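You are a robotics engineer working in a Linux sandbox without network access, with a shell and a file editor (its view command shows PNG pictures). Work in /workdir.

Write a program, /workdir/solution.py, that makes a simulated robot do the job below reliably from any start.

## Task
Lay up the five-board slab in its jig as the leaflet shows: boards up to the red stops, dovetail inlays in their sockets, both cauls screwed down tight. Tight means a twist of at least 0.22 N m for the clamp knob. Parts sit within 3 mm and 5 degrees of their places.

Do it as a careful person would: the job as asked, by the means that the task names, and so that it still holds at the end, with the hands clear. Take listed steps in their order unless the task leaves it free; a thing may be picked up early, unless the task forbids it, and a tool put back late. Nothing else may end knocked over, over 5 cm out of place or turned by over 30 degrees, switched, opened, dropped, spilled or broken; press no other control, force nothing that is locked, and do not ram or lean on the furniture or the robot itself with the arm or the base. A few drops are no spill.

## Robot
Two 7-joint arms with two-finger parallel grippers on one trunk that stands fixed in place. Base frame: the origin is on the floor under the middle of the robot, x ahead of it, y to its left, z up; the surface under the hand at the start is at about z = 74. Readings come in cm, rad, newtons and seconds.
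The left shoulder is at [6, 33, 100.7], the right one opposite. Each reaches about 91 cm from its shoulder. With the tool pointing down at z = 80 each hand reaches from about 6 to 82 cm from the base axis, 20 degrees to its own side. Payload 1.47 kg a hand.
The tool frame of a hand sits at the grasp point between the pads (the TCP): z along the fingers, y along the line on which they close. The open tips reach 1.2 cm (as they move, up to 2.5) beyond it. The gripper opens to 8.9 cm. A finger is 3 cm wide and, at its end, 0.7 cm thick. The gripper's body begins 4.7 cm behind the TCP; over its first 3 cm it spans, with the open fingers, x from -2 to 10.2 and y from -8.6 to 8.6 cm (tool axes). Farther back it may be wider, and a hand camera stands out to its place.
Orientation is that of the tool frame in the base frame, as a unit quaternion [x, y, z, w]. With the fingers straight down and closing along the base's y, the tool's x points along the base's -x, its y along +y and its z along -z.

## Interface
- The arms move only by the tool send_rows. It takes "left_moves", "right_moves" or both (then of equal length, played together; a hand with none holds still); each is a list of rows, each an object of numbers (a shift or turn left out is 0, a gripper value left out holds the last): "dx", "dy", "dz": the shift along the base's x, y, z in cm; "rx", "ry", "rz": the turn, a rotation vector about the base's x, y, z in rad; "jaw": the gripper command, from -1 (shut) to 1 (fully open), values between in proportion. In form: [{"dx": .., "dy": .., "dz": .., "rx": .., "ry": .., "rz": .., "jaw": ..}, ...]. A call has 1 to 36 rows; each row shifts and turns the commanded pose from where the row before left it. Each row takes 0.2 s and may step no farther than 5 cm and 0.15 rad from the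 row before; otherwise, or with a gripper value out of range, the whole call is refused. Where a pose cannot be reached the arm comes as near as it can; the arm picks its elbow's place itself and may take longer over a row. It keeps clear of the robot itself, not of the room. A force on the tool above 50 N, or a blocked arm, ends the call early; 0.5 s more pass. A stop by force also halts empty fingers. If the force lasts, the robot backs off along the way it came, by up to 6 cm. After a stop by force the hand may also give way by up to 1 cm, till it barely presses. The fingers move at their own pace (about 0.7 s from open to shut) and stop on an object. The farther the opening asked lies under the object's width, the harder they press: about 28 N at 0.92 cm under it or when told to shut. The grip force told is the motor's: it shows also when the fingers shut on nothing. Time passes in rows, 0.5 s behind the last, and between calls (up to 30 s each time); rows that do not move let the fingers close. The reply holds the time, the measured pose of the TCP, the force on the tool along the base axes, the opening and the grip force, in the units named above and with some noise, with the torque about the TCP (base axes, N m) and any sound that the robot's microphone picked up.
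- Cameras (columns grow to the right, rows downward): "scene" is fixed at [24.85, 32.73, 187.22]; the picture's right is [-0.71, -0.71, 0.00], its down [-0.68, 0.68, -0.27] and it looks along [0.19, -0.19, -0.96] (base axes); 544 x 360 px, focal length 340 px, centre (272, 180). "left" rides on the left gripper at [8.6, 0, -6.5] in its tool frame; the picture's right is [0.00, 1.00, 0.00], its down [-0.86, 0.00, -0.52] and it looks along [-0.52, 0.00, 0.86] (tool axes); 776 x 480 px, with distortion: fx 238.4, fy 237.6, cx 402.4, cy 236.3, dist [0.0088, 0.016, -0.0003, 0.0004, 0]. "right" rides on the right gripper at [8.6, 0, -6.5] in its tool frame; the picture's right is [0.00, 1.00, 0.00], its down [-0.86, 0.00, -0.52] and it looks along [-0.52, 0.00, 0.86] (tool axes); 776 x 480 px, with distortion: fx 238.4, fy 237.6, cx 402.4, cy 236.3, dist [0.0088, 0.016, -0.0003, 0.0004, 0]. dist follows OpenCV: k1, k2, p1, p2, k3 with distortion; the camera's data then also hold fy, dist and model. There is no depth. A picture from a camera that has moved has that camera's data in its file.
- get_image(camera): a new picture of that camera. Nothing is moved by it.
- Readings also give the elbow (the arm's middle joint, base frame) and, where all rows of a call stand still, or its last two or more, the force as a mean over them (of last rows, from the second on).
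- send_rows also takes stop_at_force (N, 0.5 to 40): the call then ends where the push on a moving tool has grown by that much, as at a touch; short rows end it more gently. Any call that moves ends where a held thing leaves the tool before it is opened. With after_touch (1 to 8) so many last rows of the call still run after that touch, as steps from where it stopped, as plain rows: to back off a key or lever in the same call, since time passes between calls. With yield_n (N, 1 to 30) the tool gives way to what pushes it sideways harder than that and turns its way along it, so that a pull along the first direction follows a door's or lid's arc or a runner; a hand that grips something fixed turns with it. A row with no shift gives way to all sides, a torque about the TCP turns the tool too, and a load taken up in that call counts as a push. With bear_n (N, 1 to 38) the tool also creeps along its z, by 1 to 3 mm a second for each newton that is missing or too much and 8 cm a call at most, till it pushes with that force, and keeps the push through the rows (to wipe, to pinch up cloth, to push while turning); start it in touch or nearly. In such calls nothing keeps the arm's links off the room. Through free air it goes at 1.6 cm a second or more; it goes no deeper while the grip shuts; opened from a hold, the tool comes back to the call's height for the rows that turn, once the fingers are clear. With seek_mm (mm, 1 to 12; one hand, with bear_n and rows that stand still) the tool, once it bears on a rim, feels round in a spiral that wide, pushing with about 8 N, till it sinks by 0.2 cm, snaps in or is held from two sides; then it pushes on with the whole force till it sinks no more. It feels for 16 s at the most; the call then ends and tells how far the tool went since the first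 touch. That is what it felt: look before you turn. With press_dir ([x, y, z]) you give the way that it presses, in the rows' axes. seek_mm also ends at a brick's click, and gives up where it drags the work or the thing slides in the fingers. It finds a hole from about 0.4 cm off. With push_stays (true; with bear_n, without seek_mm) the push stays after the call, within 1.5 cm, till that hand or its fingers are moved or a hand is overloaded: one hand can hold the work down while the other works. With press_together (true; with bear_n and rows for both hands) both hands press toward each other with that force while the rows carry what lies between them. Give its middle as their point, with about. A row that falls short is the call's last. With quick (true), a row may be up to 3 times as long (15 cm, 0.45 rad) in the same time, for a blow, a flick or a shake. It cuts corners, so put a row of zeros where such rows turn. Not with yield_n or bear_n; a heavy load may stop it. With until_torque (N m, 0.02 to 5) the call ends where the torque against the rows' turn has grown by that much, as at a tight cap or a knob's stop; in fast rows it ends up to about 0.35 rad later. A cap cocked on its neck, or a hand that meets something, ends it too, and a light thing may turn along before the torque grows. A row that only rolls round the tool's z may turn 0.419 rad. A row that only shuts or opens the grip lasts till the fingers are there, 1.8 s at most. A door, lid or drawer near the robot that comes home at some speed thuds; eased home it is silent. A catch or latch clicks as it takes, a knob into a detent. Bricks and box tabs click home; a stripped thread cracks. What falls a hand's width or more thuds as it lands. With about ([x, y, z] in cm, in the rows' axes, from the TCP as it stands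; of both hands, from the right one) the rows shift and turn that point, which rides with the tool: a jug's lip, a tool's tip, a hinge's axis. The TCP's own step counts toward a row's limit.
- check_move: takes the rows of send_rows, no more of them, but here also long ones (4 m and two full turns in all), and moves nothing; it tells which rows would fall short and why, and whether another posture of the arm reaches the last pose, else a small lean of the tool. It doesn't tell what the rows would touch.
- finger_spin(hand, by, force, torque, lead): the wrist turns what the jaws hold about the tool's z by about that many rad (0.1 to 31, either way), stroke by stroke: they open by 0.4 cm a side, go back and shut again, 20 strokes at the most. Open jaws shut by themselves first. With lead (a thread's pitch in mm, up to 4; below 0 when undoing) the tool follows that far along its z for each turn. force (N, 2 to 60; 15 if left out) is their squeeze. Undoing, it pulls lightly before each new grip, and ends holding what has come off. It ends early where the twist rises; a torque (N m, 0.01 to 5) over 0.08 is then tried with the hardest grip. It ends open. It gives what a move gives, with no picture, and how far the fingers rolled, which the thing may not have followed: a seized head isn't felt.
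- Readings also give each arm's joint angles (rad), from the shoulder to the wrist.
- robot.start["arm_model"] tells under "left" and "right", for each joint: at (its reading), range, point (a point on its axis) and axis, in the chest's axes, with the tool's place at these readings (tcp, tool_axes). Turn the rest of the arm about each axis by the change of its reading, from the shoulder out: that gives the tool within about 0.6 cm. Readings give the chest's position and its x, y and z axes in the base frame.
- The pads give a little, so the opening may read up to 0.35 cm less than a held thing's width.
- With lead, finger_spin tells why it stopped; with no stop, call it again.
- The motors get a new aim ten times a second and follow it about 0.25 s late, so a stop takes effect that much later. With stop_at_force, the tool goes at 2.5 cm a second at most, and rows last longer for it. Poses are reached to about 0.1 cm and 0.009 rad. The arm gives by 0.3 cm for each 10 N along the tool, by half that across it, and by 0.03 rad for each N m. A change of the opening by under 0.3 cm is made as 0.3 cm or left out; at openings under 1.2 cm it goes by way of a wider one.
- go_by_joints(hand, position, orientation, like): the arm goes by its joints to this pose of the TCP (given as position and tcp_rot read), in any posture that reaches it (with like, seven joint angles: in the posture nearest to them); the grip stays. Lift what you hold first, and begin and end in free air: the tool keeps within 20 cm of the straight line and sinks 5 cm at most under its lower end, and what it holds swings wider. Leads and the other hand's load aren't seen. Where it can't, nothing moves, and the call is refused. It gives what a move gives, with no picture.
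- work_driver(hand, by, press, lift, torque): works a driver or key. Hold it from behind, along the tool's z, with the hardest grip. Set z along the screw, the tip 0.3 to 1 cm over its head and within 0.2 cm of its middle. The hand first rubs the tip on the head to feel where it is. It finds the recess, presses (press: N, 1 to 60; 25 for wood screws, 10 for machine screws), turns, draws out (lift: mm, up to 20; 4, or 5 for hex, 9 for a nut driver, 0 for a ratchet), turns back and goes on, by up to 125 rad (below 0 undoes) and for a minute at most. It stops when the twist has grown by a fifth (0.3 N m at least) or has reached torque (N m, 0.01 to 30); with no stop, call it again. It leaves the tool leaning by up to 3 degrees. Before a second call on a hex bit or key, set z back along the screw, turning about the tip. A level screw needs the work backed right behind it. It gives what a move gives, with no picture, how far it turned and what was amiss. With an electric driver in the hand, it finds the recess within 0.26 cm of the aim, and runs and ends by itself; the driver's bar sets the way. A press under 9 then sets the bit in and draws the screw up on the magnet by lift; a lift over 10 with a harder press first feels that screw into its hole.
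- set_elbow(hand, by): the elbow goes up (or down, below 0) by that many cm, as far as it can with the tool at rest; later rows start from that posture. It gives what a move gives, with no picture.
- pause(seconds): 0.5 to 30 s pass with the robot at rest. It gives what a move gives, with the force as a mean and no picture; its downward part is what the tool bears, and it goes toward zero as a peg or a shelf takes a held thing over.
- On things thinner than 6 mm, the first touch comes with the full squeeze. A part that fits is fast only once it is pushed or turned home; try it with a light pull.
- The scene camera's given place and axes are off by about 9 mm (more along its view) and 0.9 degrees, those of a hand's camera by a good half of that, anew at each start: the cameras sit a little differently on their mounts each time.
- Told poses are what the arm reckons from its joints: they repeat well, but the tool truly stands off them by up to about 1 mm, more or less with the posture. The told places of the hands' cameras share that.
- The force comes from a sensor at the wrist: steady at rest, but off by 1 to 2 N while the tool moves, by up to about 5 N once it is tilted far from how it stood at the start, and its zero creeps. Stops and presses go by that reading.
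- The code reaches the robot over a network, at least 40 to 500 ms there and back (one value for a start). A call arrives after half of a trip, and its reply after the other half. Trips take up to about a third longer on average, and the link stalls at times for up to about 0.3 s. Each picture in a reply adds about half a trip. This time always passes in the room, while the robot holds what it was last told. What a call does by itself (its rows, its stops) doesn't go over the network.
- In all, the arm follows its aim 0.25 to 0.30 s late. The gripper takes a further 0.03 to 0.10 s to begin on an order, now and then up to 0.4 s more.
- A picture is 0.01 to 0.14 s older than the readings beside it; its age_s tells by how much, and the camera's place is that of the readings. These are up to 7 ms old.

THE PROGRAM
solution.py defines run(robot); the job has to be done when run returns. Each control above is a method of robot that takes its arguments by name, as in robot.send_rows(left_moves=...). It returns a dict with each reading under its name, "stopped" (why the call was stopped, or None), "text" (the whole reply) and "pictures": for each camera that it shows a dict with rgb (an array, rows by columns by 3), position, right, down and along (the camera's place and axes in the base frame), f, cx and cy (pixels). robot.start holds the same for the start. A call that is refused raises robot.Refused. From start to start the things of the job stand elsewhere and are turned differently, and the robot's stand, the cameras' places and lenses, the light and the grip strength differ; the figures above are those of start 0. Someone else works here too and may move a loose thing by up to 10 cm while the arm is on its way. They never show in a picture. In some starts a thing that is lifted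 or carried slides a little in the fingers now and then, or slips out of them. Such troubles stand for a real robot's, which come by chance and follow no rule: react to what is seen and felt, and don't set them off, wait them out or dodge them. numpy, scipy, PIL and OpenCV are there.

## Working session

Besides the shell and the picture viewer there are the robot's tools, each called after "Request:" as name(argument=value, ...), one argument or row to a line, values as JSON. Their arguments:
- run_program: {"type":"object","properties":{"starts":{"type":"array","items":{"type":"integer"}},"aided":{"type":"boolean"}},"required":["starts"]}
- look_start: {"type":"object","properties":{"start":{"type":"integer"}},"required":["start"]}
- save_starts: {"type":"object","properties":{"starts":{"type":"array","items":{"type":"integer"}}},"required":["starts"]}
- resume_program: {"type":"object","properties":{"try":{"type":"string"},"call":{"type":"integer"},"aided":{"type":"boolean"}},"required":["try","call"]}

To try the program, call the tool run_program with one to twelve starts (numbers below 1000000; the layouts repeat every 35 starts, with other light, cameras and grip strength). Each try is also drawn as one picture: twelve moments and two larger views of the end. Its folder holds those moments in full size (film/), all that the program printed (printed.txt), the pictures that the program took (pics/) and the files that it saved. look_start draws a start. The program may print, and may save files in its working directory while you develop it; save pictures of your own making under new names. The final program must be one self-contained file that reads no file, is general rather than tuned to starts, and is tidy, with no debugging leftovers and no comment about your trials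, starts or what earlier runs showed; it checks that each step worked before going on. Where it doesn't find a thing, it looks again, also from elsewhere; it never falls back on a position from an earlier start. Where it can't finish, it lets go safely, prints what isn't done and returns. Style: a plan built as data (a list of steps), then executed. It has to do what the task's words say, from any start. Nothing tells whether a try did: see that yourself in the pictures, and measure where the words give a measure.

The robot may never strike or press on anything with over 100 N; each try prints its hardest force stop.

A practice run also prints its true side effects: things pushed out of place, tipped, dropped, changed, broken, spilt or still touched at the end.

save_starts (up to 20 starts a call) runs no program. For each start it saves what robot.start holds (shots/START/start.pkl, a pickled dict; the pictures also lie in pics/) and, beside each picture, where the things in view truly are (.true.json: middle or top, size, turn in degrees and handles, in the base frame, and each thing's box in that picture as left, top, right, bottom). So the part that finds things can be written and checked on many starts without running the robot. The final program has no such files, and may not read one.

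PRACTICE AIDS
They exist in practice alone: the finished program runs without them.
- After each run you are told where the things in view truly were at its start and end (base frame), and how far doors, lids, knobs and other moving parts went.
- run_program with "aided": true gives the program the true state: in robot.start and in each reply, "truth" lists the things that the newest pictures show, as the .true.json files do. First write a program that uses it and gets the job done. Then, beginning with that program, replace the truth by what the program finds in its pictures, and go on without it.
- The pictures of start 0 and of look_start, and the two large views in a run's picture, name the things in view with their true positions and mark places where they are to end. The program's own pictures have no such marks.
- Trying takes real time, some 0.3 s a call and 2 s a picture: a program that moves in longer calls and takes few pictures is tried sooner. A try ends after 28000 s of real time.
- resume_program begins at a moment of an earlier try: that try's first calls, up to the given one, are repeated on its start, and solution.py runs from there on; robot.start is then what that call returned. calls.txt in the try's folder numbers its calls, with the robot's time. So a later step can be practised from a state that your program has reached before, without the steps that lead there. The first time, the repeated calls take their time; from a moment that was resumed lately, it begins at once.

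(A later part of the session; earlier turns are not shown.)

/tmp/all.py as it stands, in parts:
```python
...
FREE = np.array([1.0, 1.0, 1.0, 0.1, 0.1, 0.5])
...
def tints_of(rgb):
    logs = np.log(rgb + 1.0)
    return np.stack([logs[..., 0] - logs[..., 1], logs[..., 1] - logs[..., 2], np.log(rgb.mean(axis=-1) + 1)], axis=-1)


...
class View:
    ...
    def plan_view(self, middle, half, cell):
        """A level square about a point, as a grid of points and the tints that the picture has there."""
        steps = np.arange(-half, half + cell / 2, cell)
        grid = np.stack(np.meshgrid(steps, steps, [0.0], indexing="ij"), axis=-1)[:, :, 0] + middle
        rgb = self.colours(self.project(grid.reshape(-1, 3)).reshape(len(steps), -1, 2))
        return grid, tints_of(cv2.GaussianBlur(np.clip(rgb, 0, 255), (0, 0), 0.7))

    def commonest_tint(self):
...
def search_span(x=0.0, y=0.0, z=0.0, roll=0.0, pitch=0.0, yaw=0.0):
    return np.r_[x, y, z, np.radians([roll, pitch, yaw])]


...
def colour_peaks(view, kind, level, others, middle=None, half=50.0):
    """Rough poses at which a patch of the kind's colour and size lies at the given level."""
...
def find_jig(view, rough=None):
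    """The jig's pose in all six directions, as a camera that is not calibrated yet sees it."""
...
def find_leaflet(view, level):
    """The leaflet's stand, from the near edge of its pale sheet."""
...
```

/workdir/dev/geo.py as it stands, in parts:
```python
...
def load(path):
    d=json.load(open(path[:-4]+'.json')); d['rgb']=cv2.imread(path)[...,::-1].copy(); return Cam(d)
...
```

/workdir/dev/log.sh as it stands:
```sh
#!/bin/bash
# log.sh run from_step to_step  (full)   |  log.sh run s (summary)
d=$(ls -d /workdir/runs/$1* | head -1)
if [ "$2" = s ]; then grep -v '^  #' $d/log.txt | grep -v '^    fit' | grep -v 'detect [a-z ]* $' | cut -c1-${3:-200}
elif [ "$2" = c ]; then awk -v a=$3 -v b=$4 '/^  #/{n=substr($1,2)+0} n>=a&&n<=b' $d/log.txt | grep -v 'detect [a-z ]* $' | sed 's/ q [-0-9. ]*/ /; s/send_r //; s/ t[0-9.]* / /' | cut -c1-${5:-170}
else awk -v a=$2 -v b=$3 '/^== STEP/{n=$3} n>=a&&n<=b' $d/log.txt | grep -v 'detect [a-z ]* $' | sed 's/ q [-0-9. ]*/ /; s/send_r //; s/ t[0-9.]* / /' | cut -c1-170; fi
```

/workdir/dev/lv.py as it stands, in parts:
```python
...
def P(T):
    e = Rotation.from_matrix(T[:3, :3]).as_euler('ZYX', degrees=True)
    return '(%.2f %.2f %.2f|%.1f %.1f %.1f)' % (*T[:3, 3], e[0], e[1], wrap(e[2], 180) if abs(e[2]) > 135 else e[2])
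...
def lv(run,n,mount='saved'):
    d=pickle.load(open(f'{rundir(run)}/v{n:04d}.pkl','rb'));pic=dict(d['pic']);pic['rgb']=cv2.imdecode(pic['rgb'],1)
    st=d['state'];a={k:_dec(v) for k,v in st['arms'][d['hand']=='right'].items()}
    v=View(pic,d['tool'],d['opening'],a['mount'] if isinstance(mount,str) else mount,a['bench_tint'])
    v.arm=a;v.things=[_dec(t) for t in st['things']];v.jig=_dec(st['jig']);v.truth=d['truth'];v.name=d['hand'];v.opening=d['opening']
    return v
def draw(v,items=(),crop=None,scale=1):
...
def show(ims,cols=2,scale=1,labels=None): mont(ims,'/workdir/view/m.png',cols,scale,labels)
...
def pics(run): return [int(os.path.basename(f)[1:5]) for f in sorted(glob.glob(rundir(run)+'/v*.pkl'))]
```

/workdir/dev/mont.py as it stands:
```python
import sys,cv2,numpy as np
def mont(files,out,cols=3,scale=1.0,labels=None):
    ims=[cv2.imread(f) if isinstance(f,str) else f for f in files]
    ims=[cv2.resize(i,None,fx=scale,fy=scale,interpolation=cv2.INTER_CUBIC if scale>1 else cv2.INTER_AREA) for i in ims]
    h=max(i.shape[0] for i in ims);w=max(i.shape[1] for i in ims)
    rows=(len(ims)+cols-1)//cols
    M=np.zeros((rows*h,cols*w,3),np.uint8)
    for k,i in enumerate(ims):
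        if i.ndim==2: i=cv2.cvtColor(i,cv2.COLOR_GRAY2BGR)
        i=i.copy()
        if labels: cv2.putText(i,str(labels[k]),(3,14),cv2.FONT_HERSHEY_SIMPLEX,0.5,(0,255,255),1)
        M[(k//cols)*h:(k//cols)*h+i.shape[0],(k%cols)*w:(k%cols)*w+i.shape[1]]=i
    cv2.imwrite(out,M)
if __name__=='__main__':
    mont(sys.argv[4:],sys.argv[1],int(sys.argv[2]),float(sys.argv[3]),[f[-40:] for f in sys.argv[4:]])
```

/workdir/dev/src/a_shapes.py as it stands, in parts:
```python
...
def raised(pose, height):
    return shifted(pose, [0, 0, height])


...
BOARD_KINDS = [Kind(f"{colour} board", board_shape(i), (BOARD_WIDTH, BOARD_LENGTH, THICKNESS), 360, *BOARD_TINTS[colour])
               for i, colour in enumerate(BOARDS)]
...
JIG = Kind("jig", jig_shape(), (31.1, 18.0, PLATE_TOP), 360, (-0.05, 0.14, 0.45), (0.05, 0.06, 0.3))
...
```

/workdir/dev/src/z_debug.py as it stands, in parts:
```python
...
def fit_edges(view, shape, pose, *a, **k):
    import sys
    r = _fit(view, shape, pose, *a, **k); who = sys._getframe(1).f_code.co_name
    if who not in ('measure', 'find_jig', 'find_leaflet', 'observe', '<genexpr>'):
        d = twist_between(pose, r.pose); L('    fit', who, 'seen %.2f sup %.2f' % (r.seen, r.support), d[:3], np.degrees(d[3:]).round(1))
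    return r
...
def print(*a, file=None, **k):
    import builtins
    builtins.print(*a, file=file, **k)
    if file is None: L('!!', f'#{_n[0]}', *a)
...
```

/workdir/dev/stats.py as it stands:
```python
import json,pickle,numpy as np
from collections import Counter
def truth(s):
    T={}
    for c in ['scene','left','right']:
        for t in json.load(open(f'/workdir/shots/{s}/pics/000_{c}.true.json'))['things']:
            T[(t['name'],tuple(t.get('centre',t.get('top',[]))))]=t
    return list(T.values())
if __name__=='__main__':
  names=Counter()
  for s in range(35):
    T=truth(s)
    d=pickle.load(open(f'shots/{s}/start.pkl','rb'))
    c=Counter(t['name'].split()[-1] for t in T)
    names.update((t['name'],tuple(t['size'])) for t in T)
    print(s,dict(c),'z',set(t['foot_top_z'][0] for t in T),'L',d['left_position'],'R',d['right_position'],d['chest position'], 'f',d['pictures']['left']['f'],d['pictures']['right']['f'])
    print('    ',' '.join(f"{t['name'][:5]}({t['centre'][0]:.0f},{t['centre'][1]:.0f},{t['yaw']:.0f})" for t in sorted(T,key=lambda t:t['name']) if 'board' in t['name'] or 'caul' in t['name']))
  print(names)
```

Request:
run_program(
  starts=[0,2,4,6,9,13],
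  aided=true,
)

```text
start 0: the program ran to its end; ended at 459 s after 234 calls; force stops 0; side effects: layup key1 is still touched; picture: runs/014_start0/film.png
truly, at the start (base frame, cm): grey slab board middle [45.8, 38.3, 75.0], turned -95.0 degrees; dovetail inlay middle [36.9, -47.8, 75.2], turned -168.0 degrees; dovetail inlay middle [31.8, -22.6, 75.2], turned -141.0 degrees; pink slab board middle [60.9, 38.3, 75.0], turned -93.0 degrees; dovetail inlay middle [72.0, -15.4, 75.2], turned -31.0 degrees; dovetail inlay middle [65.5, -34.0, 75.2], turned 158.0 degrees; cream slab board middle [30.0, 38.7, 75.0], turned -97.0 degrees; dovetail inlay middle [54.8, -24.9, 75.2], turned 22.0 degrees; red slab board middle [53.2, 41.5, 75.0], turned 91.0 degrees; dovetail inlay middle [57.3, -30.7, 75.2], turned 9.0 degrees; dovetail inlay middle [46.6, -24.0, 75.2], turned 69.0 degrees; brown slab board middle [38.0, 39.3, 75.0], turned -92.0 degrees; clamping caul middle [48.0, -7.8, 75.0], turned -96.0 degrees; clamping caul middle [45.5, -15.7, 75.0], turned -90.0 degrees; clamp knob middle [33.7, -28.9, 75.0], turned -156.0 degrees; clamp knob middle [49.5, -39.2, 75.0], turned 98.0 degrees
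truly, at the end (base frame, cm): grey slab board middle [37.8, 10.0, 78.0], turned -90.0 degrees; dovetail inlay middle [53.1, 14.5, 85.3], turned -90.0 degrees; dovetail inlay middle [50.0, 14.3, 80.2], turned -89.0 degrees; pink slab board middle [42.2, 10.0, 78.0], turned -90.0 degrees; dovetail inlay middle [72.0, -15.4, 75.2], turned -31.0 degrees; dovetail inlay middle [65.5, -34.0, 75.2], turned 158.0 degrees; cream slab board middle [46.6, 10.0, 78.0], turned -90.0 degrees; dovetail inlay middle [54.8, -24.9, 75.2], turned 22.0 degrees; red slab board middle [51.0, 10.0, 78.0], turned -90.0 degrees; dovetail inlay middle [57.3, -30.7, 75.2], turned 9.0 degrees; dovetail inlay middle [46.6, -24.0, 75.2], turned 69.0 degrees; brown slab board middle [55.4, 10.0, 78.0], turned -90.0 degrees; clamping caul middle [48.0, -7.8, 75.0], turned -96.0 degrees; clamping caul middle [45.5, -15.7, 75.0], turned -90.0 degrees; clamp knob middle [33.7, -28.9, 75.0], turned -156.0 degrees; clamp knob middle [52.3, -31.1, 75.0], turned 104.0 degrees
set inlay 1 between brown and red: stopped in row 26 (left hand): the held thing left the tool; the commanded pose is now the measured one
set inlay 1 between brown and red: the right arm fell short
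60, in run
    if not perform(joiner, step):
           ~~~~~~~^^^^^^^^^^^^^^
  File "solution.py", line 1545, in perform
    return _perform(joiner, step) or (CONTINUE and 'inlay' in step.what)
           ~~~~~~~~^^^^^^^^^^^^^^
  File "solution.py", line 1453, in perform
    joiner.recover()
    ~~~~~~~~~~~~~~^^
  File "solution.py", line 1393, in recover
    arm.move(raised(arm.aim, HOVER))
    ~~~~~~~~^^^^^^^^^^^^^^^^^^^^^^^^
  File "solution.py", line 696, in move
    stopped = self.follow(self.route(stations, min(pace, 2.5) if self.load else pace))
  File "solution.py", line 691, in follow
    raise Trouble(f"the {self.name} arm fell short")
<run_path>.Trouble: the right arm fell short

start 2: the program ran to its end; ended at 370 s after 180 calls; force stops 0; side effects: none; picture: runs/014_start2/film.png
truly, at the start (base frame, cm): grey slab board middle [60.2, 34.5, 75.0], turned -87.0 degrees; dovetail inlay middle [47.5, -38.5, 75.2], turned 142.0 degrees; dovetail inlay middle [43.5, -31.2, 75.2], turned 91.0 degrees; pink slab board middle [85.1, 41.5, 75.0], turned -70.0 degrees; dovetail inlay middle [65.2, -39.6, 75.2], turned -131.0 degrees; dovetail inlay middle [57.4, -38.2, 75.2], turned 82.0 degrees; cream slab board middle [43.4, 33.7, 75.0], turned -91.0 degrees; dovetail inlay middle [53.2, -31.1, 75.2], turned -82.0 degrees; red slab board middle [69.0, 28.0, 75.0], turned 93.0 degrees; dovetail inlay middle [73.2, -30.4, 75.2], turned 87.0 degrees; dovetail inlay middle [58.7, -31.3, 75.2], turned 167.0 degrees; brown slab board middle [53.1, 33.3, 75.0], turned -88.0 degrees; clamping caul middle [57.1, -19.1, 75.0], turned -83.0 degrees; clamping caul middle [60.5, -25.7, 75.0], turned -90.0 degrees; clamp knob middle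 [80.8, -51.6, 75.0], turned 73.0 degrees; clamp knob middle [62.2, -55.3, 75.0], turned 81.0 degrees
truly, at the end (base frame, cm): grey slab board middle [60.2, 34.5, 75.0], turned -87.0 degrees; dovetail inlay middle [47.5, -38.5, 75.2], turned 142.0 degrees; dovetail inlay middle [43.5, -31.2, 75.2], turned 91.0 degrees; pink slab board middle [85.1, 41.5, 75.0], turned -70.0 degrees; dovetail inlay middle [65.2, -39.6, 75.2], turned -131.0 degrees; dovetail inlay middle [57.4, -38.2, 75.2], turned 82.0 degrees; cream slab board middle [43.4, 33.7, 75.0], turned -91.0 degrees; dovetail inlay middle [53.2, -31.1, 75.2], turned -82.0 degrees; red slab board middle [69.0, 28.0, 75.0], turned 93.0 degrees; dovetail inlay middle [73.2, -30.4, 75.2], turned 87.0 degrees; dovetail inlay middle [58.7, -31.3, 75.2], turned 167.0 degrees; brown slab board middle [71.0, 5.5, 78.2], turned -79.0 degrees; clamping caul middle [57.1, -19.1, 75.0], turned -83.0 degrees; clamping caul middle [60.5, -25.7, 75.0], turned -90.0 degrees; clamp knob middle [80.8, -51.6, 75.0], turned 73.0 degrees; clamp knob middle [62.2, -55.3, 75.0], turned 81.0 degrees
lay the brown board: the boards were not felt at the stops
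lay the brown board: no brown board is in sight
lay the brown board: no brown board is in sight
Not done: lay the brown board; lay the red board; lay the cream board; lay the pink board; lay the grey board; push the boards up to the stops; set inlay 1 between brown and red; set inlay 2 between brown and red; set inlay 1 between red and cream; set inlay 1 between cream and pink; set inlay 2 between cream and pink; set inlay 1 between pink and grey; set inlay 2 between pink and grey; push the slab up to the stops; fit the left caul; fit the right caul; run down the far left knob; run down the near left knob; tighten the left knobs; run down the far right knob; run down the near right knob; tighten the right knobs; clear the hands

start 4: the program ran to its end; ended at 68 s after 41 calls; force stops 0; side effects: none; picture: runs/014_start4/film.png
truly, at the start (base frame, cm): grey slab board middle [40.0, 25.1, 75.0], turned -92.0 degrees; dovetail inlay middle [50.6, -37.2, 75.2], turned -44.0 degrees; dovetail inlay middle [34.8, -37.1, 75.2], turned 165.0 degrees; pink slab board middle [62.8, 32.4, 75.0], turned -132.0 degrees; dovetail inlay middle [57.6, -8.9, 75.2], turned 15.0 degrees; dovetail inlay middle [38.3, -42.5, 75.2], turned -61.0 degrees; cream slab board middle [26.2, 27.8, 75.0], turned 87.0 degrees; dovetail inlay middle [37.4, -50.0, 75.2], turned 177.0 degrees; red slab board middle [47.2, 25.3, 75.0], turned 89.0 degrees; dovetail inlay middle [61.2, -57.4, 75.2], turned 174.0 degrees; dovetail inlay middle [55.9, -44.5, 75.2], turned 101.0 degrees; brown slab board middle [33.4, 26.5, 75.0], turned -91.0 degrees; clamping caul middle [36.9, -22.8, 75.0], turned -88.0 degrees; clamping caul middle [40.1, -29.7, 75.0], turned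 -93.0 degrees; clamp knob middle [59.4, -38.7, 75.0], turned 15.0 degrees; clamp knob middle [48.9, -50.7, 75.0], turned -59.0 degrees
truly, at the end (base frame, cm): grey slab board middle [40.0, 25.1, 75.0], turned -92.0 degrees; dovetail inlay middle [50.6, -37.2, 75.2], turned -44.0 degrees; dovetail inlay middle [34.8, -37.1, 75.2], turned 165.0 degrees; pink slab board middle [62.8, 32.4, 75.0], turned -132.0 degrees; dovetail inlay middle [57.6, -8.9, 75.2], turned 15.0 degrees; dovetail inlay middle [38.3, -42.5, 75.2], turned -61.0 degrees; cream slab board middle [26.2, 27.8, 75.0], turned 87.0 degrees; dovetail inlay middle [37.4, -50.0, 75.2], turned 177.0 degrees; red slab board middle [47.2, 25.3, 75.0], turned 89.0 degrees; dovetail inlay middle [61.2, -57.4, 75.2], turned 174.0 degrees; dovetail inlay middle [55.9, -44.5, 75.2], turned 101.0 degrees; brown slab board middle [33.4, 26.5, 75.0], turned -91.0 degrees; clamping caul middle [36.9, -22.8, 75.0], turned -88.0 degrees; clamping caul middle [40.1, -29.7, 75.0], turned -93.0 degrees; clamp knob middle [59.4, -38.7, 75.0], turned 15.0 degrees; clamp knob middle [48.9, -50.7, 75.0], turned -59.0 degrees
calibrate the left camera: the jig is not clear in the pictures
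calibrate the left camera: the jig is not clear in the pictures
calibrate the left camera: the jig is not clear in the pictures
Not done: calibrate the left camera; calibrate the right camera; find the parts; lay the brown board; lay the red board; lay the cream board; lay the pink board; lay the grey board; push the boards up to the stops; set inlay 1 between brown and red; set inlay 2 between brown and red; set inlay 1 between red and cream; set inlay 1 between cream and pink; set inlay 2 between cream and pink; set inlay 1 between pink and grey; set inlay 2 between pink and grey; push the slab up to the stops; fit the left caul; fit the right caul; run down the far left knob; run down the near left knob; tighten the left knobs; run down the far right knob; run down the near right knob; tighten the right knobs; clear the hands

start 6: the program ran to its end; ended at 293 s after 155 calls; force stops 0; side effects: none; picture: runs/014_start6/film.png
truly, at the start (base frame, cm): grey slab board middle [54.9, 34.2, 75.0], turned -92.0 degrees; dovetail inlay middle [37.3, 5.8, 75.2], turned -15.0 degrees; dovetail inlay middle [55.3, -44.9, 75.2], turned 139.0 degrees; pink slab board middle [78.6, 46.2, 75.0], turned -56.0 degrees; dovetail inlay middle [47.9, -44.1, 75.2], turned -132.0 degrees; dovetail inlay middle [63.3, -26.5, 75.2], turned 166.0 degrees; cream slab board middle [39.6, 37.8, 75.0], turned -95.0 degrees; dovetail inlay middle [55.5, -28.6, 75.2], turned 56.0 degrees; red slab board middle [61.8, 33.7, 75.0], turned 87.0 degrees; dovetail inlay middle [78.8, -32.8, 75.2], turned -130.0 degrees; dovetail inlay middle [39.1, -26.7, 75.2], turned 53.0 degrees; brown slab board middle [47.6, 34.3, 75.0], turned -90.0 degrees; clamping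 caul middle [52.5, -14.5, 75.0], turned -86.0 degrees; clamping caul middle [55.5, -20.7, 75.0], turned -90.0 degrees; clamp knob middle [46.3, -29.6, 75.0], turned 76.0 degrees; clamp knob middle [43.2, -50.5, 75.0], turned 91.0 degrees
truly, at the end (base frame, cm): grey slab board middle [54.9, 34.2, 75.0], turned -92.0 degrees; dovetail inlay middle [37.3, 5.8, 75.2], turned -15.0 degrees; dovetail inlay middle [55.3, -44.9, 75.2], turned 139.0 degrees; pink slab board middle [78.5, 46.2, 75.0], turned -56.0 degrees; dovetail inlay middle [47.9, -44.1, 75.2], turned -132.0 degrees; dovetail inlay middle [63.3, -26.5, 75.2], turned 166.0 degrees; cream slab board middle [56.6, 4.5, 78.0], turned -90.0 degrees; dovetail inlay middle [55.5, -28.6, 75.2], turned 56.0 degrees; red slab board middle [61.0, 4.5, 78.0], turned -90.0 degrees; dovetail inlay middle [78.8, -32.8, 75.2], turned -130.0 degrees; dovetail inlay middle [39.1, -26.7, 75.2], turned 53.0 degrees; brown slab board middle [65.4, 4.6, 78.0], turned -90.0 degrees; clamping caul middle [52.5, -14.5, 75.0], turned -86.0 degrees; clamping caul middle [55.5, -20.7, 75.0], turned -90.0 degrees; clamp knob middle [46.3, -29.6, 75.0], turned 76.0 degrees; clamp knob middle [43.2, -50.5, 75.0], turned 91.0 degrees
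lay the pink board: stopped in row 5 (left hand): the held thing left the tool; the commanded pose is now the measured one
.what)
           ~~~~~~~~^^^^^^^^^^^^^^
  File "solution.py", line 1453, in perform
    joiner.recover()
    ~~~~~~~~~~~~~~^^
  File "solution.py", line 1407, in recover
    view = self.look(self.nearest_arms(spot[:3, 3]), apply(spot, thing.kind.shape.corners * ([4, 5, 2] if thing.kind.small else 1.1)), [yaw, yaw + 30, yaw - 30, yaw * 2])
  File "solution.py", line 1019, in look
    self.go(arm, viewpoint)
    ~~~~~~~^^^^^^^^^^^^^^^^
  File "solution.py", line 1011, in go
    self.bench.travel(arm, target)
    ~~~~~~~~~~~~~~~~~^^^^^^^^^^^^^
  File "solution.py", line 866, in travel
    raise Trouble(f"no clear way for the {arm.name} hand")
<run_path>.Trouble: no clear way for the left hand

start 9: the program ran to its end; ended at 2137 s after 1203 calls; force stops 0; side effects: none; picture: runs/014_start9/film.png
truly, at the start (base frame, cm): grey slab board middle [60.8, 41.5, 75.0], turned -89.0 degrees; dovetail inlay middle [61.7, -37.1, 75.2], turned 152.0 degrees; dovetail inlay middle [43.4, -0.7, 75.2], turned 11.0 degrees; pink slab board middle [78.1, 28.7, 75.0], turned 93.0 degrees; dovetail inlay middle [79.5, -18.9, 75.2], turned -92.0 degrees; dovetail inlay middle [56.7, -31.1, 75.2], turned 6.0 degrees; cream slab board middle [46.0, 40.6, 75.0], turned -89.0 degrees; dovetail inlay middle [80.0, -25.8, 75.2], turned -68.0 degrees; red slab board middle [68.2, 41.5, 75.0], turned 91.0 degrees; dovetail inlay middle [52.4, -29.8, 75.2], turned -180.0 degrees; dovetail inlay middle [81.4, 4.6, 75.2], turned -34.0 degrees; brown slab board middle [52.9, 50.9, 75.0], turned 93.0 degrees; clamping caul middle [62.5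, -8.1, 75.0], turned -89.0 degrees; clamping caul middle [60.1, -13.8, 75.0], turned -91.0 degrees; clamp knob middle [46.2, -32.3, 75.0], turned 155.0 degrees; clamp knob middle [74.8, -35.1, 75.0], turned 98.0 degrees
truly, at the end (base frame, cm): grey slab board middle [52.8, 10.0, 78.0], turned -90.0 degrees; dovetail inlay middle [55.0, 16.0, 79.2], turned -90.0 degrees; dovetail inlay middle [68.2, 4.8, 79.2], turned 90.0 degrees; pink slab board middle [57.2, 10.0, 78.0], turned -90.0 degrees; dovetail inlay middle [63.8, 8.7, 79.2], turned -90.0 degrees; dovetail inlay middle [59.4, 12.1, 79.2], turned 90.0 degrees; cream slab board middle [61.6, 10.0, 78.0], turned -90.0 degrees; dovetail inlay middle [55.0, 7.0, 79.2], turned -89.0 degrees; red slab board middle [66.0, 10.0, 78.0], turned -90.0 degrees; dovetail inlay middle [59.4, 3.9, 79.2], turned -90.0 degrees; dovetail inlay middle [68.2, 14.5, 79.2], turned -90.0 degrees; brown slab board middle [70.4, 10.0, 78.0], turned -90.0 degrees; clamping caul middle [60.6, -0.6, 80.0], turned 90.0 degrees; clamping caul middle [60.6, 20.5, 80.0], turned 90.0 degrees; clamp knob middle [74.5, 20.5, 82.0], turned -170.0 degrees; clamp knob middle [74.5, -0.5, 82.0], turned 96.0 degrees
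The slab is laid up and clamped.

start 13: the program ran to its end; ended at 87 s after 70 calls; force stops 0; side effects: none; picture: runs/014_start13/film.png
truly, at the start (base frame, cm): grey slab board middle [59.9, 47.5, 75.0], turned -90.0 degrees; dovetail inlay middle [86.6, -18.7, 75.2], turned 106.0 degrees; dovetail inlay middle [64.1, -22.1, 75.2], turned -98.0 degrees; pink slab board middle [80.3, 28.2, 75.0], turned 85.0 degrees; dovetail inlay middle [78.2, -33.6, 75.2], turned -143.0 degrees; dovetail inlay middle [47.6, -23.1, 75.2], turned 170.0 degrees; cream slab board middle [43.6, 47.9, 75.0], turned -91.0 degrees; dovetail inlay middle [71.1, -32.2, 75.2], turned -176.0 degrees; red slab board middle [68.4, 59.3, 75.0], turned 90.0 degrees; dovetail inlay middle [87.7, -26.9, 75.2], turned 5.0 degrees; dovetail inlay middle [53.8, -33.8, 75.2], turned -57.0 degrees; brown slab board middle [53.4, 46.5, 75.0], turned -91.0 degrees; clamping caul middle [61.2, -2.9, 75.0], turned -96.0 degrees; clamping caul middle [59.8, -15.6, 75.0], turned -96.0 degrees; clamp knob middle [72.0, -23.7, 75.0], turned 57.0 degrees; clamp knob middle [57.7, -25.1, 75.0], turned -44.0 degrees
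truly, at the end (base frame, cm): grey slab board middle [59.9, 47.5, 75.0], turned -90.0 degrees; dovetail inlay middle [86.6, -18.7, 75.2], turned 106.0 degrees; dovetail inlay middle [64.1, -22.1, 75.2], turned -98.0 degrees; pink slab board middle [80.3, 28.2, 75.0], turned 85.0 degrees; dovetail inlay middle [78.2, -33.6, 75.2], turned -143.0 degrees; dovetail inlay middle [47.6, -23.1, 75.2], turned 170.0 degrees; cream slab board middle [43.6, 47.9, 75.0], turned -91.0 degrees; dovetail inlay middle [71.1, -32.2, 75.2], turned -176.0 degrees; red slab board middle [68.4, 59.3, 75.0], turned 90.0 degrees; dovetail inlay middle [87.7, -26.9, 75.2], turned 5.0 degrees; dovetail inlay middle [53.8, -33.8, 75.2], turned -57.0 degrees; brown slab board middle [53.4, 46.5, 75.0], turned -91.0 degrees; clamping caul middle [61.2, -2.9, 75.0], turned -96.0 degrees; clamping caul middle [59.8, -15.6, 75.0], turned -96.0 degrees; clamp knob middle [72.0, -23.7, 75.0], turned 57.0 degrees; clamp knob middle [57.7, -25.1, 75.0], turned -44.0 degrees
find the jig: the jig and its leaflet are not in sight
find the jig: the jig and its leaflet are not in sight
find the jig: the jig and its leaflet are not in sight
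Not done: find the jig; calibrate the left camera; calibrate the right camera; find the parts; lay the brown board; lay the red board; lay the cream board; lay the pink board; lay the grey board; push the boards up to the stops; set inlay 1 between brown and red; set inlay 2 between brown and red; set inlay 1 between red and cream; set inlay 1 between cream and pink; set inlay 2 between cream and pink; set inlay 1 between pink and grey; set inlay 2 between pink and grey; push the slab up to the stops; fit the left caul; fit the right caul; run down the far left knob; run down the near left knob; tighten the left knobs; run down the far right knob; run down the near right knob; tighten the right knobs; clear the hands
```

```bash
cd /workdir; for d in runs/014*; do echo $d; grep -E '^!!|^LOST|TRUE|^real' $d/log.txt | cut -c1-190 | head -24; done
```

```text
runs/014_start0
!! #206 set inlay 1 between brown and red: stopped in row 26 (left hand): the held thing left the tool; the commanded pose is now the measured one
LOST inlay (52.89 19.86 81.53|179.6 0.0 -0.1)
TRUE [([50.1, 14.4, 80.2], -89.0, 0)]
    TRUE load off (tool axes) [-0.   -0.03  0.33] tilt 0 yaw -168.0 dovetail inlay
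    TRUE load off (tool axes) [ 0.03  0.03 -0.37] tilt 5 yaw -90.0 dovetail inlay
!! #233 set inlay 1 between brown and red: the right arm fell short
!! #234 60, in run
real 302 s, cpu 13, pics 33
runs/014_start13
!! #23 find the jig: the jig and its leaflet are not in sight
!! #46 find the jig: the jig and its leaflet are not in sight
!! #69 find the jig: the jig and its leaflet are not in sight
!! #70 Not done: find the jig; calibrate the left camera; calibrate the right camera; find the parts; lay the brown board; lay the red board; lay the cream board; lay the pink board; lay the
real 60 s, cpu 6, pics 24
runs/014_start2
    TRUE load off (tool axes) [-5.88 -0.03 -0.01] tilt 0 yaw -88.0 brown slab board
    TRUE load off (tool axes) [-5.93  0.02 -0.71] tilt 7 yaw -90.0 brown slab board
!! #70 lay the brown board: the boards were not felt at the stops
!! #128 lay the brown board: no brown board is in sight
!! #179 lay the brown board: no brown board is in sight
!! #180 Not done: lay the brown board; lay the red board; lay the cream board; lay the pink board; lay the grey board; push the boards up to the stops; set inlay 1 between brown and red; set
real 219 s, cpu 26, pics 42
runs/014_start4
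!! #20 calibrate the left camera: the jig is not clear in the pictures
!! #30 calibrate the left camera: the jig is not clear in the pictures
!! #40 calibrate the left camera: the jig is not clear in the pictures
!! #41 Not done: calibrate the left camera; calibrate the right camera; find the parts; lay the brown board; lay the red board; lay the cream board; lay the pink board; lay the grey board; p
real 44 s, cpu 4, pics 13
runs/014_start6
    TRUE load off (tool axes) [-0.82 -0.02  4.35] tilt 0 yaw -56.0 pink slab board
!! #153 lay the pink board: stopped in row 5 (left hand): the held thing left the tool; the commanded pose is now the measured one
LOST pink board (78.52 46.16 78.42|33.9 0.3 0.0)
!! #155 .what)
real 189 s, cpu 14, pics 28
runs/014_start9
!! #1203 The slab is laid up and clamped.
real 1922 s, cpu 27, pics 78
```

```bash
cd /workdir; dev/log.sh 014_start9 s 120 | awk '/STEP 22/{p=1} p' | grep -v '^ >' | awk '/twist/{printf "%s ",$2; next} {print}' | sed 's/\[(\[[0-9.]*, [-0-9.]*, /z/' | awk '/stroke (270|135|225|180) False/{n++; next} {print}' | cut -c1-130| head -60 | tr '\n' ';'; echo; grep STEP runs/014_start9/log.txt | awk '{printf "%s:%s ",$3,$(NF-2)}'; echo; grep -A0 -E '#(226|227|228|229|230|231|232|233|234) ' runs/014_start0/log.txt | cut -c1-170
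```

```text
== STEP 22 tighten the left knobs after call 691 cpu 24;   stroke 90 False [];   stroke 90 False z82.1], -113.0, 0)];0.181 0.060 0.250 0.080 0.139 0.201 0.300 0.171 0.329 0.110 0.269 0.069    stroke 69 False [];0.001 0.371    stroke 0 True [];0.180 0.150 0.140 0.140 0.170 0.220 0.170 0.190 0.150 0.200 0.210 0.190    stroke 41 False z82.0], -153.0, 0)];0.100 0.190 0.230 0.220 0.260 0.250 0.270 0.280 0.210 0.080 0.150 0.100    stroke 8 False z82.0], -160.0, 0)];0.060 0.220 0.300 0.160 0.140 0.320 0.290 0.310 0.180 0.270 0.300 0.320    stroke 9 False z82.0], -169.0, 0)];0.301 0.140 0.331    stroke 1 True z82.0], -170.0, 0)];-0.040 0.080 0.380    stroke 1 True [];== STEP 23 run down the far right knob after call 801 cpu 25;   stroke 45 False z82.8], 68.0, 0)];   stroke 45 False z82.8], 23.0, 0)];   stroke 45 False z82.7], -22.0, 0)];   stroke 45 False z82.7], -67.0, 0)];   stroke 45 False z82.7], -113.0, 0)];   stroke 45 False z82.7], -158.0, 0)];   stroke 45 False z82.7], 158.0, 0)];   stroke 45 False z82.7], 113.0, 0)];   stroke 45 False z82.6], 68.0, 0)];   stroke 45 False z82.6], 23.0, 0)];   stroke 45 False z82.6], -22.0, 0)];   stroke 45 False z82.6], -67.0, 0)];   stroke 45 False z82.6], -112.0, 0)];   stroke 45 False z82.6], -157.0, 0)];   stroke 45 False z82.6], 158.0, 0)];   stroke 45 False z82.5], 113.0, 0)];   stroke 45 False z82.5], 68.0, 0)];   stroke 45 False z82.5], 23.0, 0)];   stroke 45 False z82.5], -22.0, 0)];   stroke 45 False z82.5], -68.0, 0)];   stroke 45 False z82.5], -112.0, 0)];   stroke 45 False z82.4], -158.0, 0)];   stroke 45 False z82.4], 157.0, 0)];   stroke 45 False z82.4], 112.0, 0)];   stroke 45 False z82.4], 68.0, 0)];   stroke 45 False z82.4], 23.0, 0)];   stroke 45 False z82.4], -22.0, 0)];   stroke 45 False z82.3], -67.0, 0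)];   stroke 45 False z82.3], -112.0, 0)];   stroke 45 False z82.3], -157.0, 0)];   stroke 45 False z82.3], 158.0, 0)];   stroke 45 False z82.3], 113.0, 0)];   stroke 45 False z82.3], 68.0, 0)];   stroke 45 False z82.3], 23.0, 0)];   stroke 45 False z82.2], -22.0, 0)];   stroke 45 False z82.2], -67.0, 0)];   stroke 45 False z82.2], -112.0, 0)];   stroke 45 False z82.2], -157.0, 0)];   stroke 45 False z82.2], 158.0, 0)];   stroke 45 False z82.2], 113.0, 0)];   stroke 45 False z82.1], 68.0, 0)];   stroke 45 False z82.1], 22.0, 0)];   stroke 45 False z82.1], -23.0, 0)];   stroke 45 False z82.1], -67.0, 0)];   stroke 45 False z82.1], -112.0, 0)];== STEP 24 run down the near right knob after call 1045 cpu 26;== STEP 25 tighten the right knobs after call 1104 cpu 26;   stroke 90 False [];   stroke 45 False z82.1], -157.0, 0)];
0:0 1:8 2:23 3:39 4:59 5:83 6:107 7:131 8:170 9:194 10:222 11:263 12:304 13:344 14:371 15:409 16:444 17:494 18:521 19:544 20:570 21:632 22:691 23:801 24:1045 25:1104 26:1202 
  #226 t443.3 send_r r 12 stop_at=5 (36.77 -47.72 77.62|12.1 -0.2 0.1) F [0.5, 0.5, -0.2] Tz 0.0 w 5.6 q -0.8 -0.0 0.3 2.7 0.0 0.4 -0.7 
  #227 t444.7 send_r r 1 (36.77 -47.71 77.61|12.1 -0.2 0.1) F [0.5, 0.47, -0.27] Tz 0.01 w 3.6 q -0.8 -0.0 0.3 2.7 0.0 0.4 -0.7 
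  #228 t446.4 send_r r 5 (36.79 -47.74 82.13|12.1 -0.2 0.1) F [0.3, 0.2, -0.2] Tz 0.01 w 3.6 q -0.7 -0.2 0.3 2.7 0.1 0.6 -0.7 
--
  #229 t453.3 send_r r 31 (53.13 8.46 85.15|89.8 -0.3 0.0) F [0.5, 0.4, -0.3] Tz 0.01 w 3.6 q 0.2 0.8 0.7 1.4 -0.5 1.1 -0.6 
  #230 t454.1 send_r r 1 (53.12 8.45 85.16|89.8 -0.2 0.1) F [0.52, 0.39, -0.44] Tz 0.0 w 3.6 q 0.2 0.8 0.7 1.4 -0.5 1.1 -0.6 
  #231 PIC right
--
  #232 t456.0 send_r r 5 (53.09 14.46 85.58|89.8 -0.2 0.1) F [0.6, 0.1, -0.3] Tz 0.0 w 3.6 q 0.4 0.9 0.7 1.2 -0.5 1.2 -0.5 
--
  #233 t457.7 send_r r 5 (53.46 14.53 84.87|89.8 -0.8 -0.2) F [0.6, -2.3, 18.2] Tz 0.06 w 3.68 q 0.4 0.9 0.7 1.2 -0.5 1.2 -0.5 
--
!! #233 set inlay 1 between brown and red: the right arm fell short
  #234 t459.4 send_r r 4 (53.14 14.51 87.86|89.8 -0.3 0.2) F [0.3, 0.1, -0.7] Tz 0.0 w 3.68 q 0.4 0.9 0.7 1.1 -0.5 1.3 -0.5 
!! #234 60, in run
```

```bash
cd /workdir; dev/log.sh 014_start2 s 150 | sed -n '7,8p;15,24p'; cat > /tmp/a.py <<'E'
exec(open('/workdir/dev/lv.py').read())
ims=[]
v=lv('014_start13',8);j=find_jig(v);l=find_leaflet(v,74);print(j and P(j.pose),l and P(l.pose),v.bench_tint);ims.append(draw(v))
for n in pics('014_start4')[2:7]:
    v=lv('014_start4',n);j=find_jig(v,v.jig);print(n,j and (P(j.pose),round(j.support,2),round(j.seen,2)))
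    if not j and v.jig is not None: ims.append(draw(v,[(JIG.shape,v.jig)]))
for n in pics('014_start2'):
    if 40<n<56: v=lv('014_start2',n);b=[t for t in v.things if t.kind is BOARD_KINDS[0]]
ims.append(draw(v,[(t.kind.shape,t.pose) for t in b]))
show(ims[:4],2,.9)
E
OMP_NUM_THREADS=1 python3 /tmp/a.py
```

```text
 > detect brown board (53.09 33.25 74.04|1.9 -0.0 -0.0)0.80
 > detect red board (68.84 27.93 74.03|-177.7 0.0 0.0)0.89
== STEP 4 lay the brown board after call 49 cpu 7
    TRUE load off (tool axes) [-5.88 -0.03 -0.01] tilt 0 yaw -88.0 brown slab board
 > pick left brown board (53.07 33.30 74.01|1.9 -0.0 0.0) grip (0.00 0.00 2.61|-90.0 0.0 0.0) exact True load (0.06 -0.00 2.79|-90.0 0.0 -0.1)
 > inspect_load (0.16 -0.00 2.78|-90.0 0.0 -0.1)
    TRUE load off (tool axes) [-5.93  0.02 -0.71] tilt 7 yaw -90.0 brown slab board
 > release brown board in jig (7.74 -0.42 2.70|-0.3 0.0 0.4)
!! #70 lay the brown board: the boards were not felt at the stops
!! #128 lay the brown board: no brown board is in sight
!! #179 lay the brown board: no brown board is in sight
!! #180 Not done: lay the brown board; lay the red board; lay the cream board; lay the pink board; lay the grey board; push the boards up to the stops
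None None [0.13 0.19 5.02]
8 ('(41.21 -4.68 74.61|0.5 0.0 -0.0)', np.float64(0.84), np.float64(0.96))
11 ('(41.28 -4.66 74.63|0.4 0.0 -0.4)', np.float64(0.76), np.float64(0.97))
14 ('(41.08 -4.74 74.51|0.5 0.0 -0.2)', np.float64(0.84), np.float64(0.83))
17 ('(40.86 -5.40 74.52|0.5 -0.0 0.1)', np.float64(0.87), np.float64(0.83))
20 None
```

View /workdir/view/m.png

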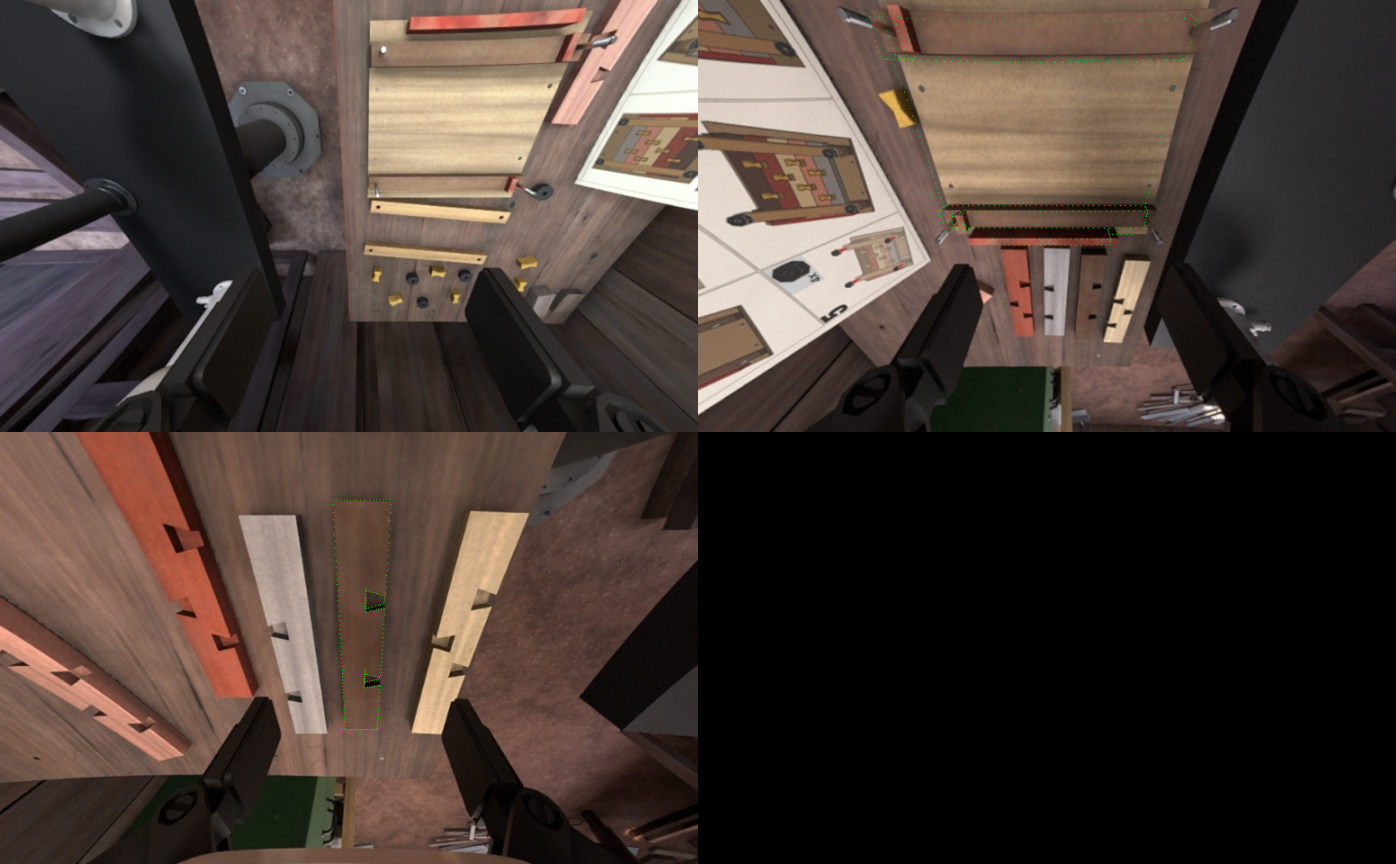

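```bash
cd /workdir
cat > /tmp/a.py <<'E'
exec(open('/workdir/dev/lv.py').read())
for s in (0,2,4,6,9,13):
  r=f'014_start{s}'
  lf=pickle.load(open('dev/lf.pkl','rb'))[s]
  for n in (2,8):
    v=lv(r,n);_,t=v.plan_view(lf[0][:3,3]+[0,0,1.2],7,1)
    print(s,n,v.bench_tint,v.commonest_tint(),np.median(t.reshape(-1,3),0)-v.bench_tint,[P(p) for p in colour_peaks(v,JIG,74,())][:2])
v=lv('014_start13',8)
for g in colour_peaks(v,JIG,74,())[:1]:
  for h in(-.8,0,.8):
    f=fit_edges(v, JIG.shape, raised(g, h), search_span(1.8, 1.8, yaw=3), FREE);print(P(f.pose),f.support,f.seen)
print(tints_of(v.rgb[215,740])-v.bench_tint,v.rgb[215,740])
E
OMP_NUM_THREADS=1 python3 /tmp/a.py
```

```text
0 2 [0.23 0.19 4.58] [0.23 0.19 4.58] [-0.04  0.14  0.31] ['(44.87 8.85 74.00|2.0 0.0 0.0)', '(62.07 8.05 74.00|-6.0 0.0 0.0)']
0 8 [0.23 0.19 4.58] [0.23 0.2  4.5 ] [-0.04  0.13  0.36] ['(44.78 10.63 74.00|2.0 0.0 0.0)', '(61.98 9.83 74.00|-6.0 0.0 0.0)']
2 2 [0.26 0.18 4.48] [0.26 0.18 4.48] [-0.04  0.11  0.55] ['(61.25 -0.04 74.00|-2.0 0.0 0.0)', '(44.05 -0.44 74.00|2.0 0.0 0.0)']
2 8 [0.26 0.18 4.48] [0.23 0.28 5.02] [-0.04  0.11  0.62] ['(60.31 -1.07 74.00|-2.0 0.0 0.0)', '(53.91 -11.87 74.00|-90.0 0.0 0.0)']
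4 2 [0.22 0.08 4.53] [0.22 0.08 4.53] [-0.04  0.15  0.41] ['(41.34 -5.24 74.00|2.0 0.0 0.0)', '(58.54 -5.24 74.00|-2.0 0.0 0.0)']
4 8 [0.22 0.08 4.53] [0.23 0.08 4.54] [-0.03  0.15  0.36] ['(41.17 -5.33 74.00|2.0 0.0 0.0)', '(58.37 -5.73 74.00|-2.0 0.0 0.0)']
6 2 [0.22 0.1  4.93] [0.22 0.1  4.93] [-0.04  0.12  0.39] ['(55.32 5.41 74.00|2.0 0.0 0.0)', '(48.92 -5.39 74.00|-90.0 0.0 0.0)']
6 8 [0.22 0.1  4.93] [0.18 0.21 5.2 ] [-0.05  0.11  0.4 ] ['(55.95 5.11 74.00|2.0 0.0 0.0)', '(73.15 4.31 74.00|-6.0 0.0 0.0)']
9 2 [0.21 0.11 4.6 ] [0.21 0.11 4.6 ] [-0.04  0.11  0.55] ['(59.47 10.81 74.00|2.0 0.0 0.0)', '(53.47 0.01 74.00|-90.0 0.0 0.0)']
9 8 [0.21 0.11 4.6 ] [0.18 0.22 4.94] [-0.04  0.11  0.48] ['(60.43 10.40 74.00|2.0 0.0 0.0)', '(67.23 -0.00 74.00|-90.0 0.0 0.0)']
13 2 [0.13 0.19 5.02] [0.13 0.19 5.02] [-0.02  0.01  0.19] []
13 8 [0.13 0.19 5.02] [0.13 0.2  5.12] [-0.02  0.01  0.25] []
[-0.14 -0.15  0.51] [252. 255. 244.]
```

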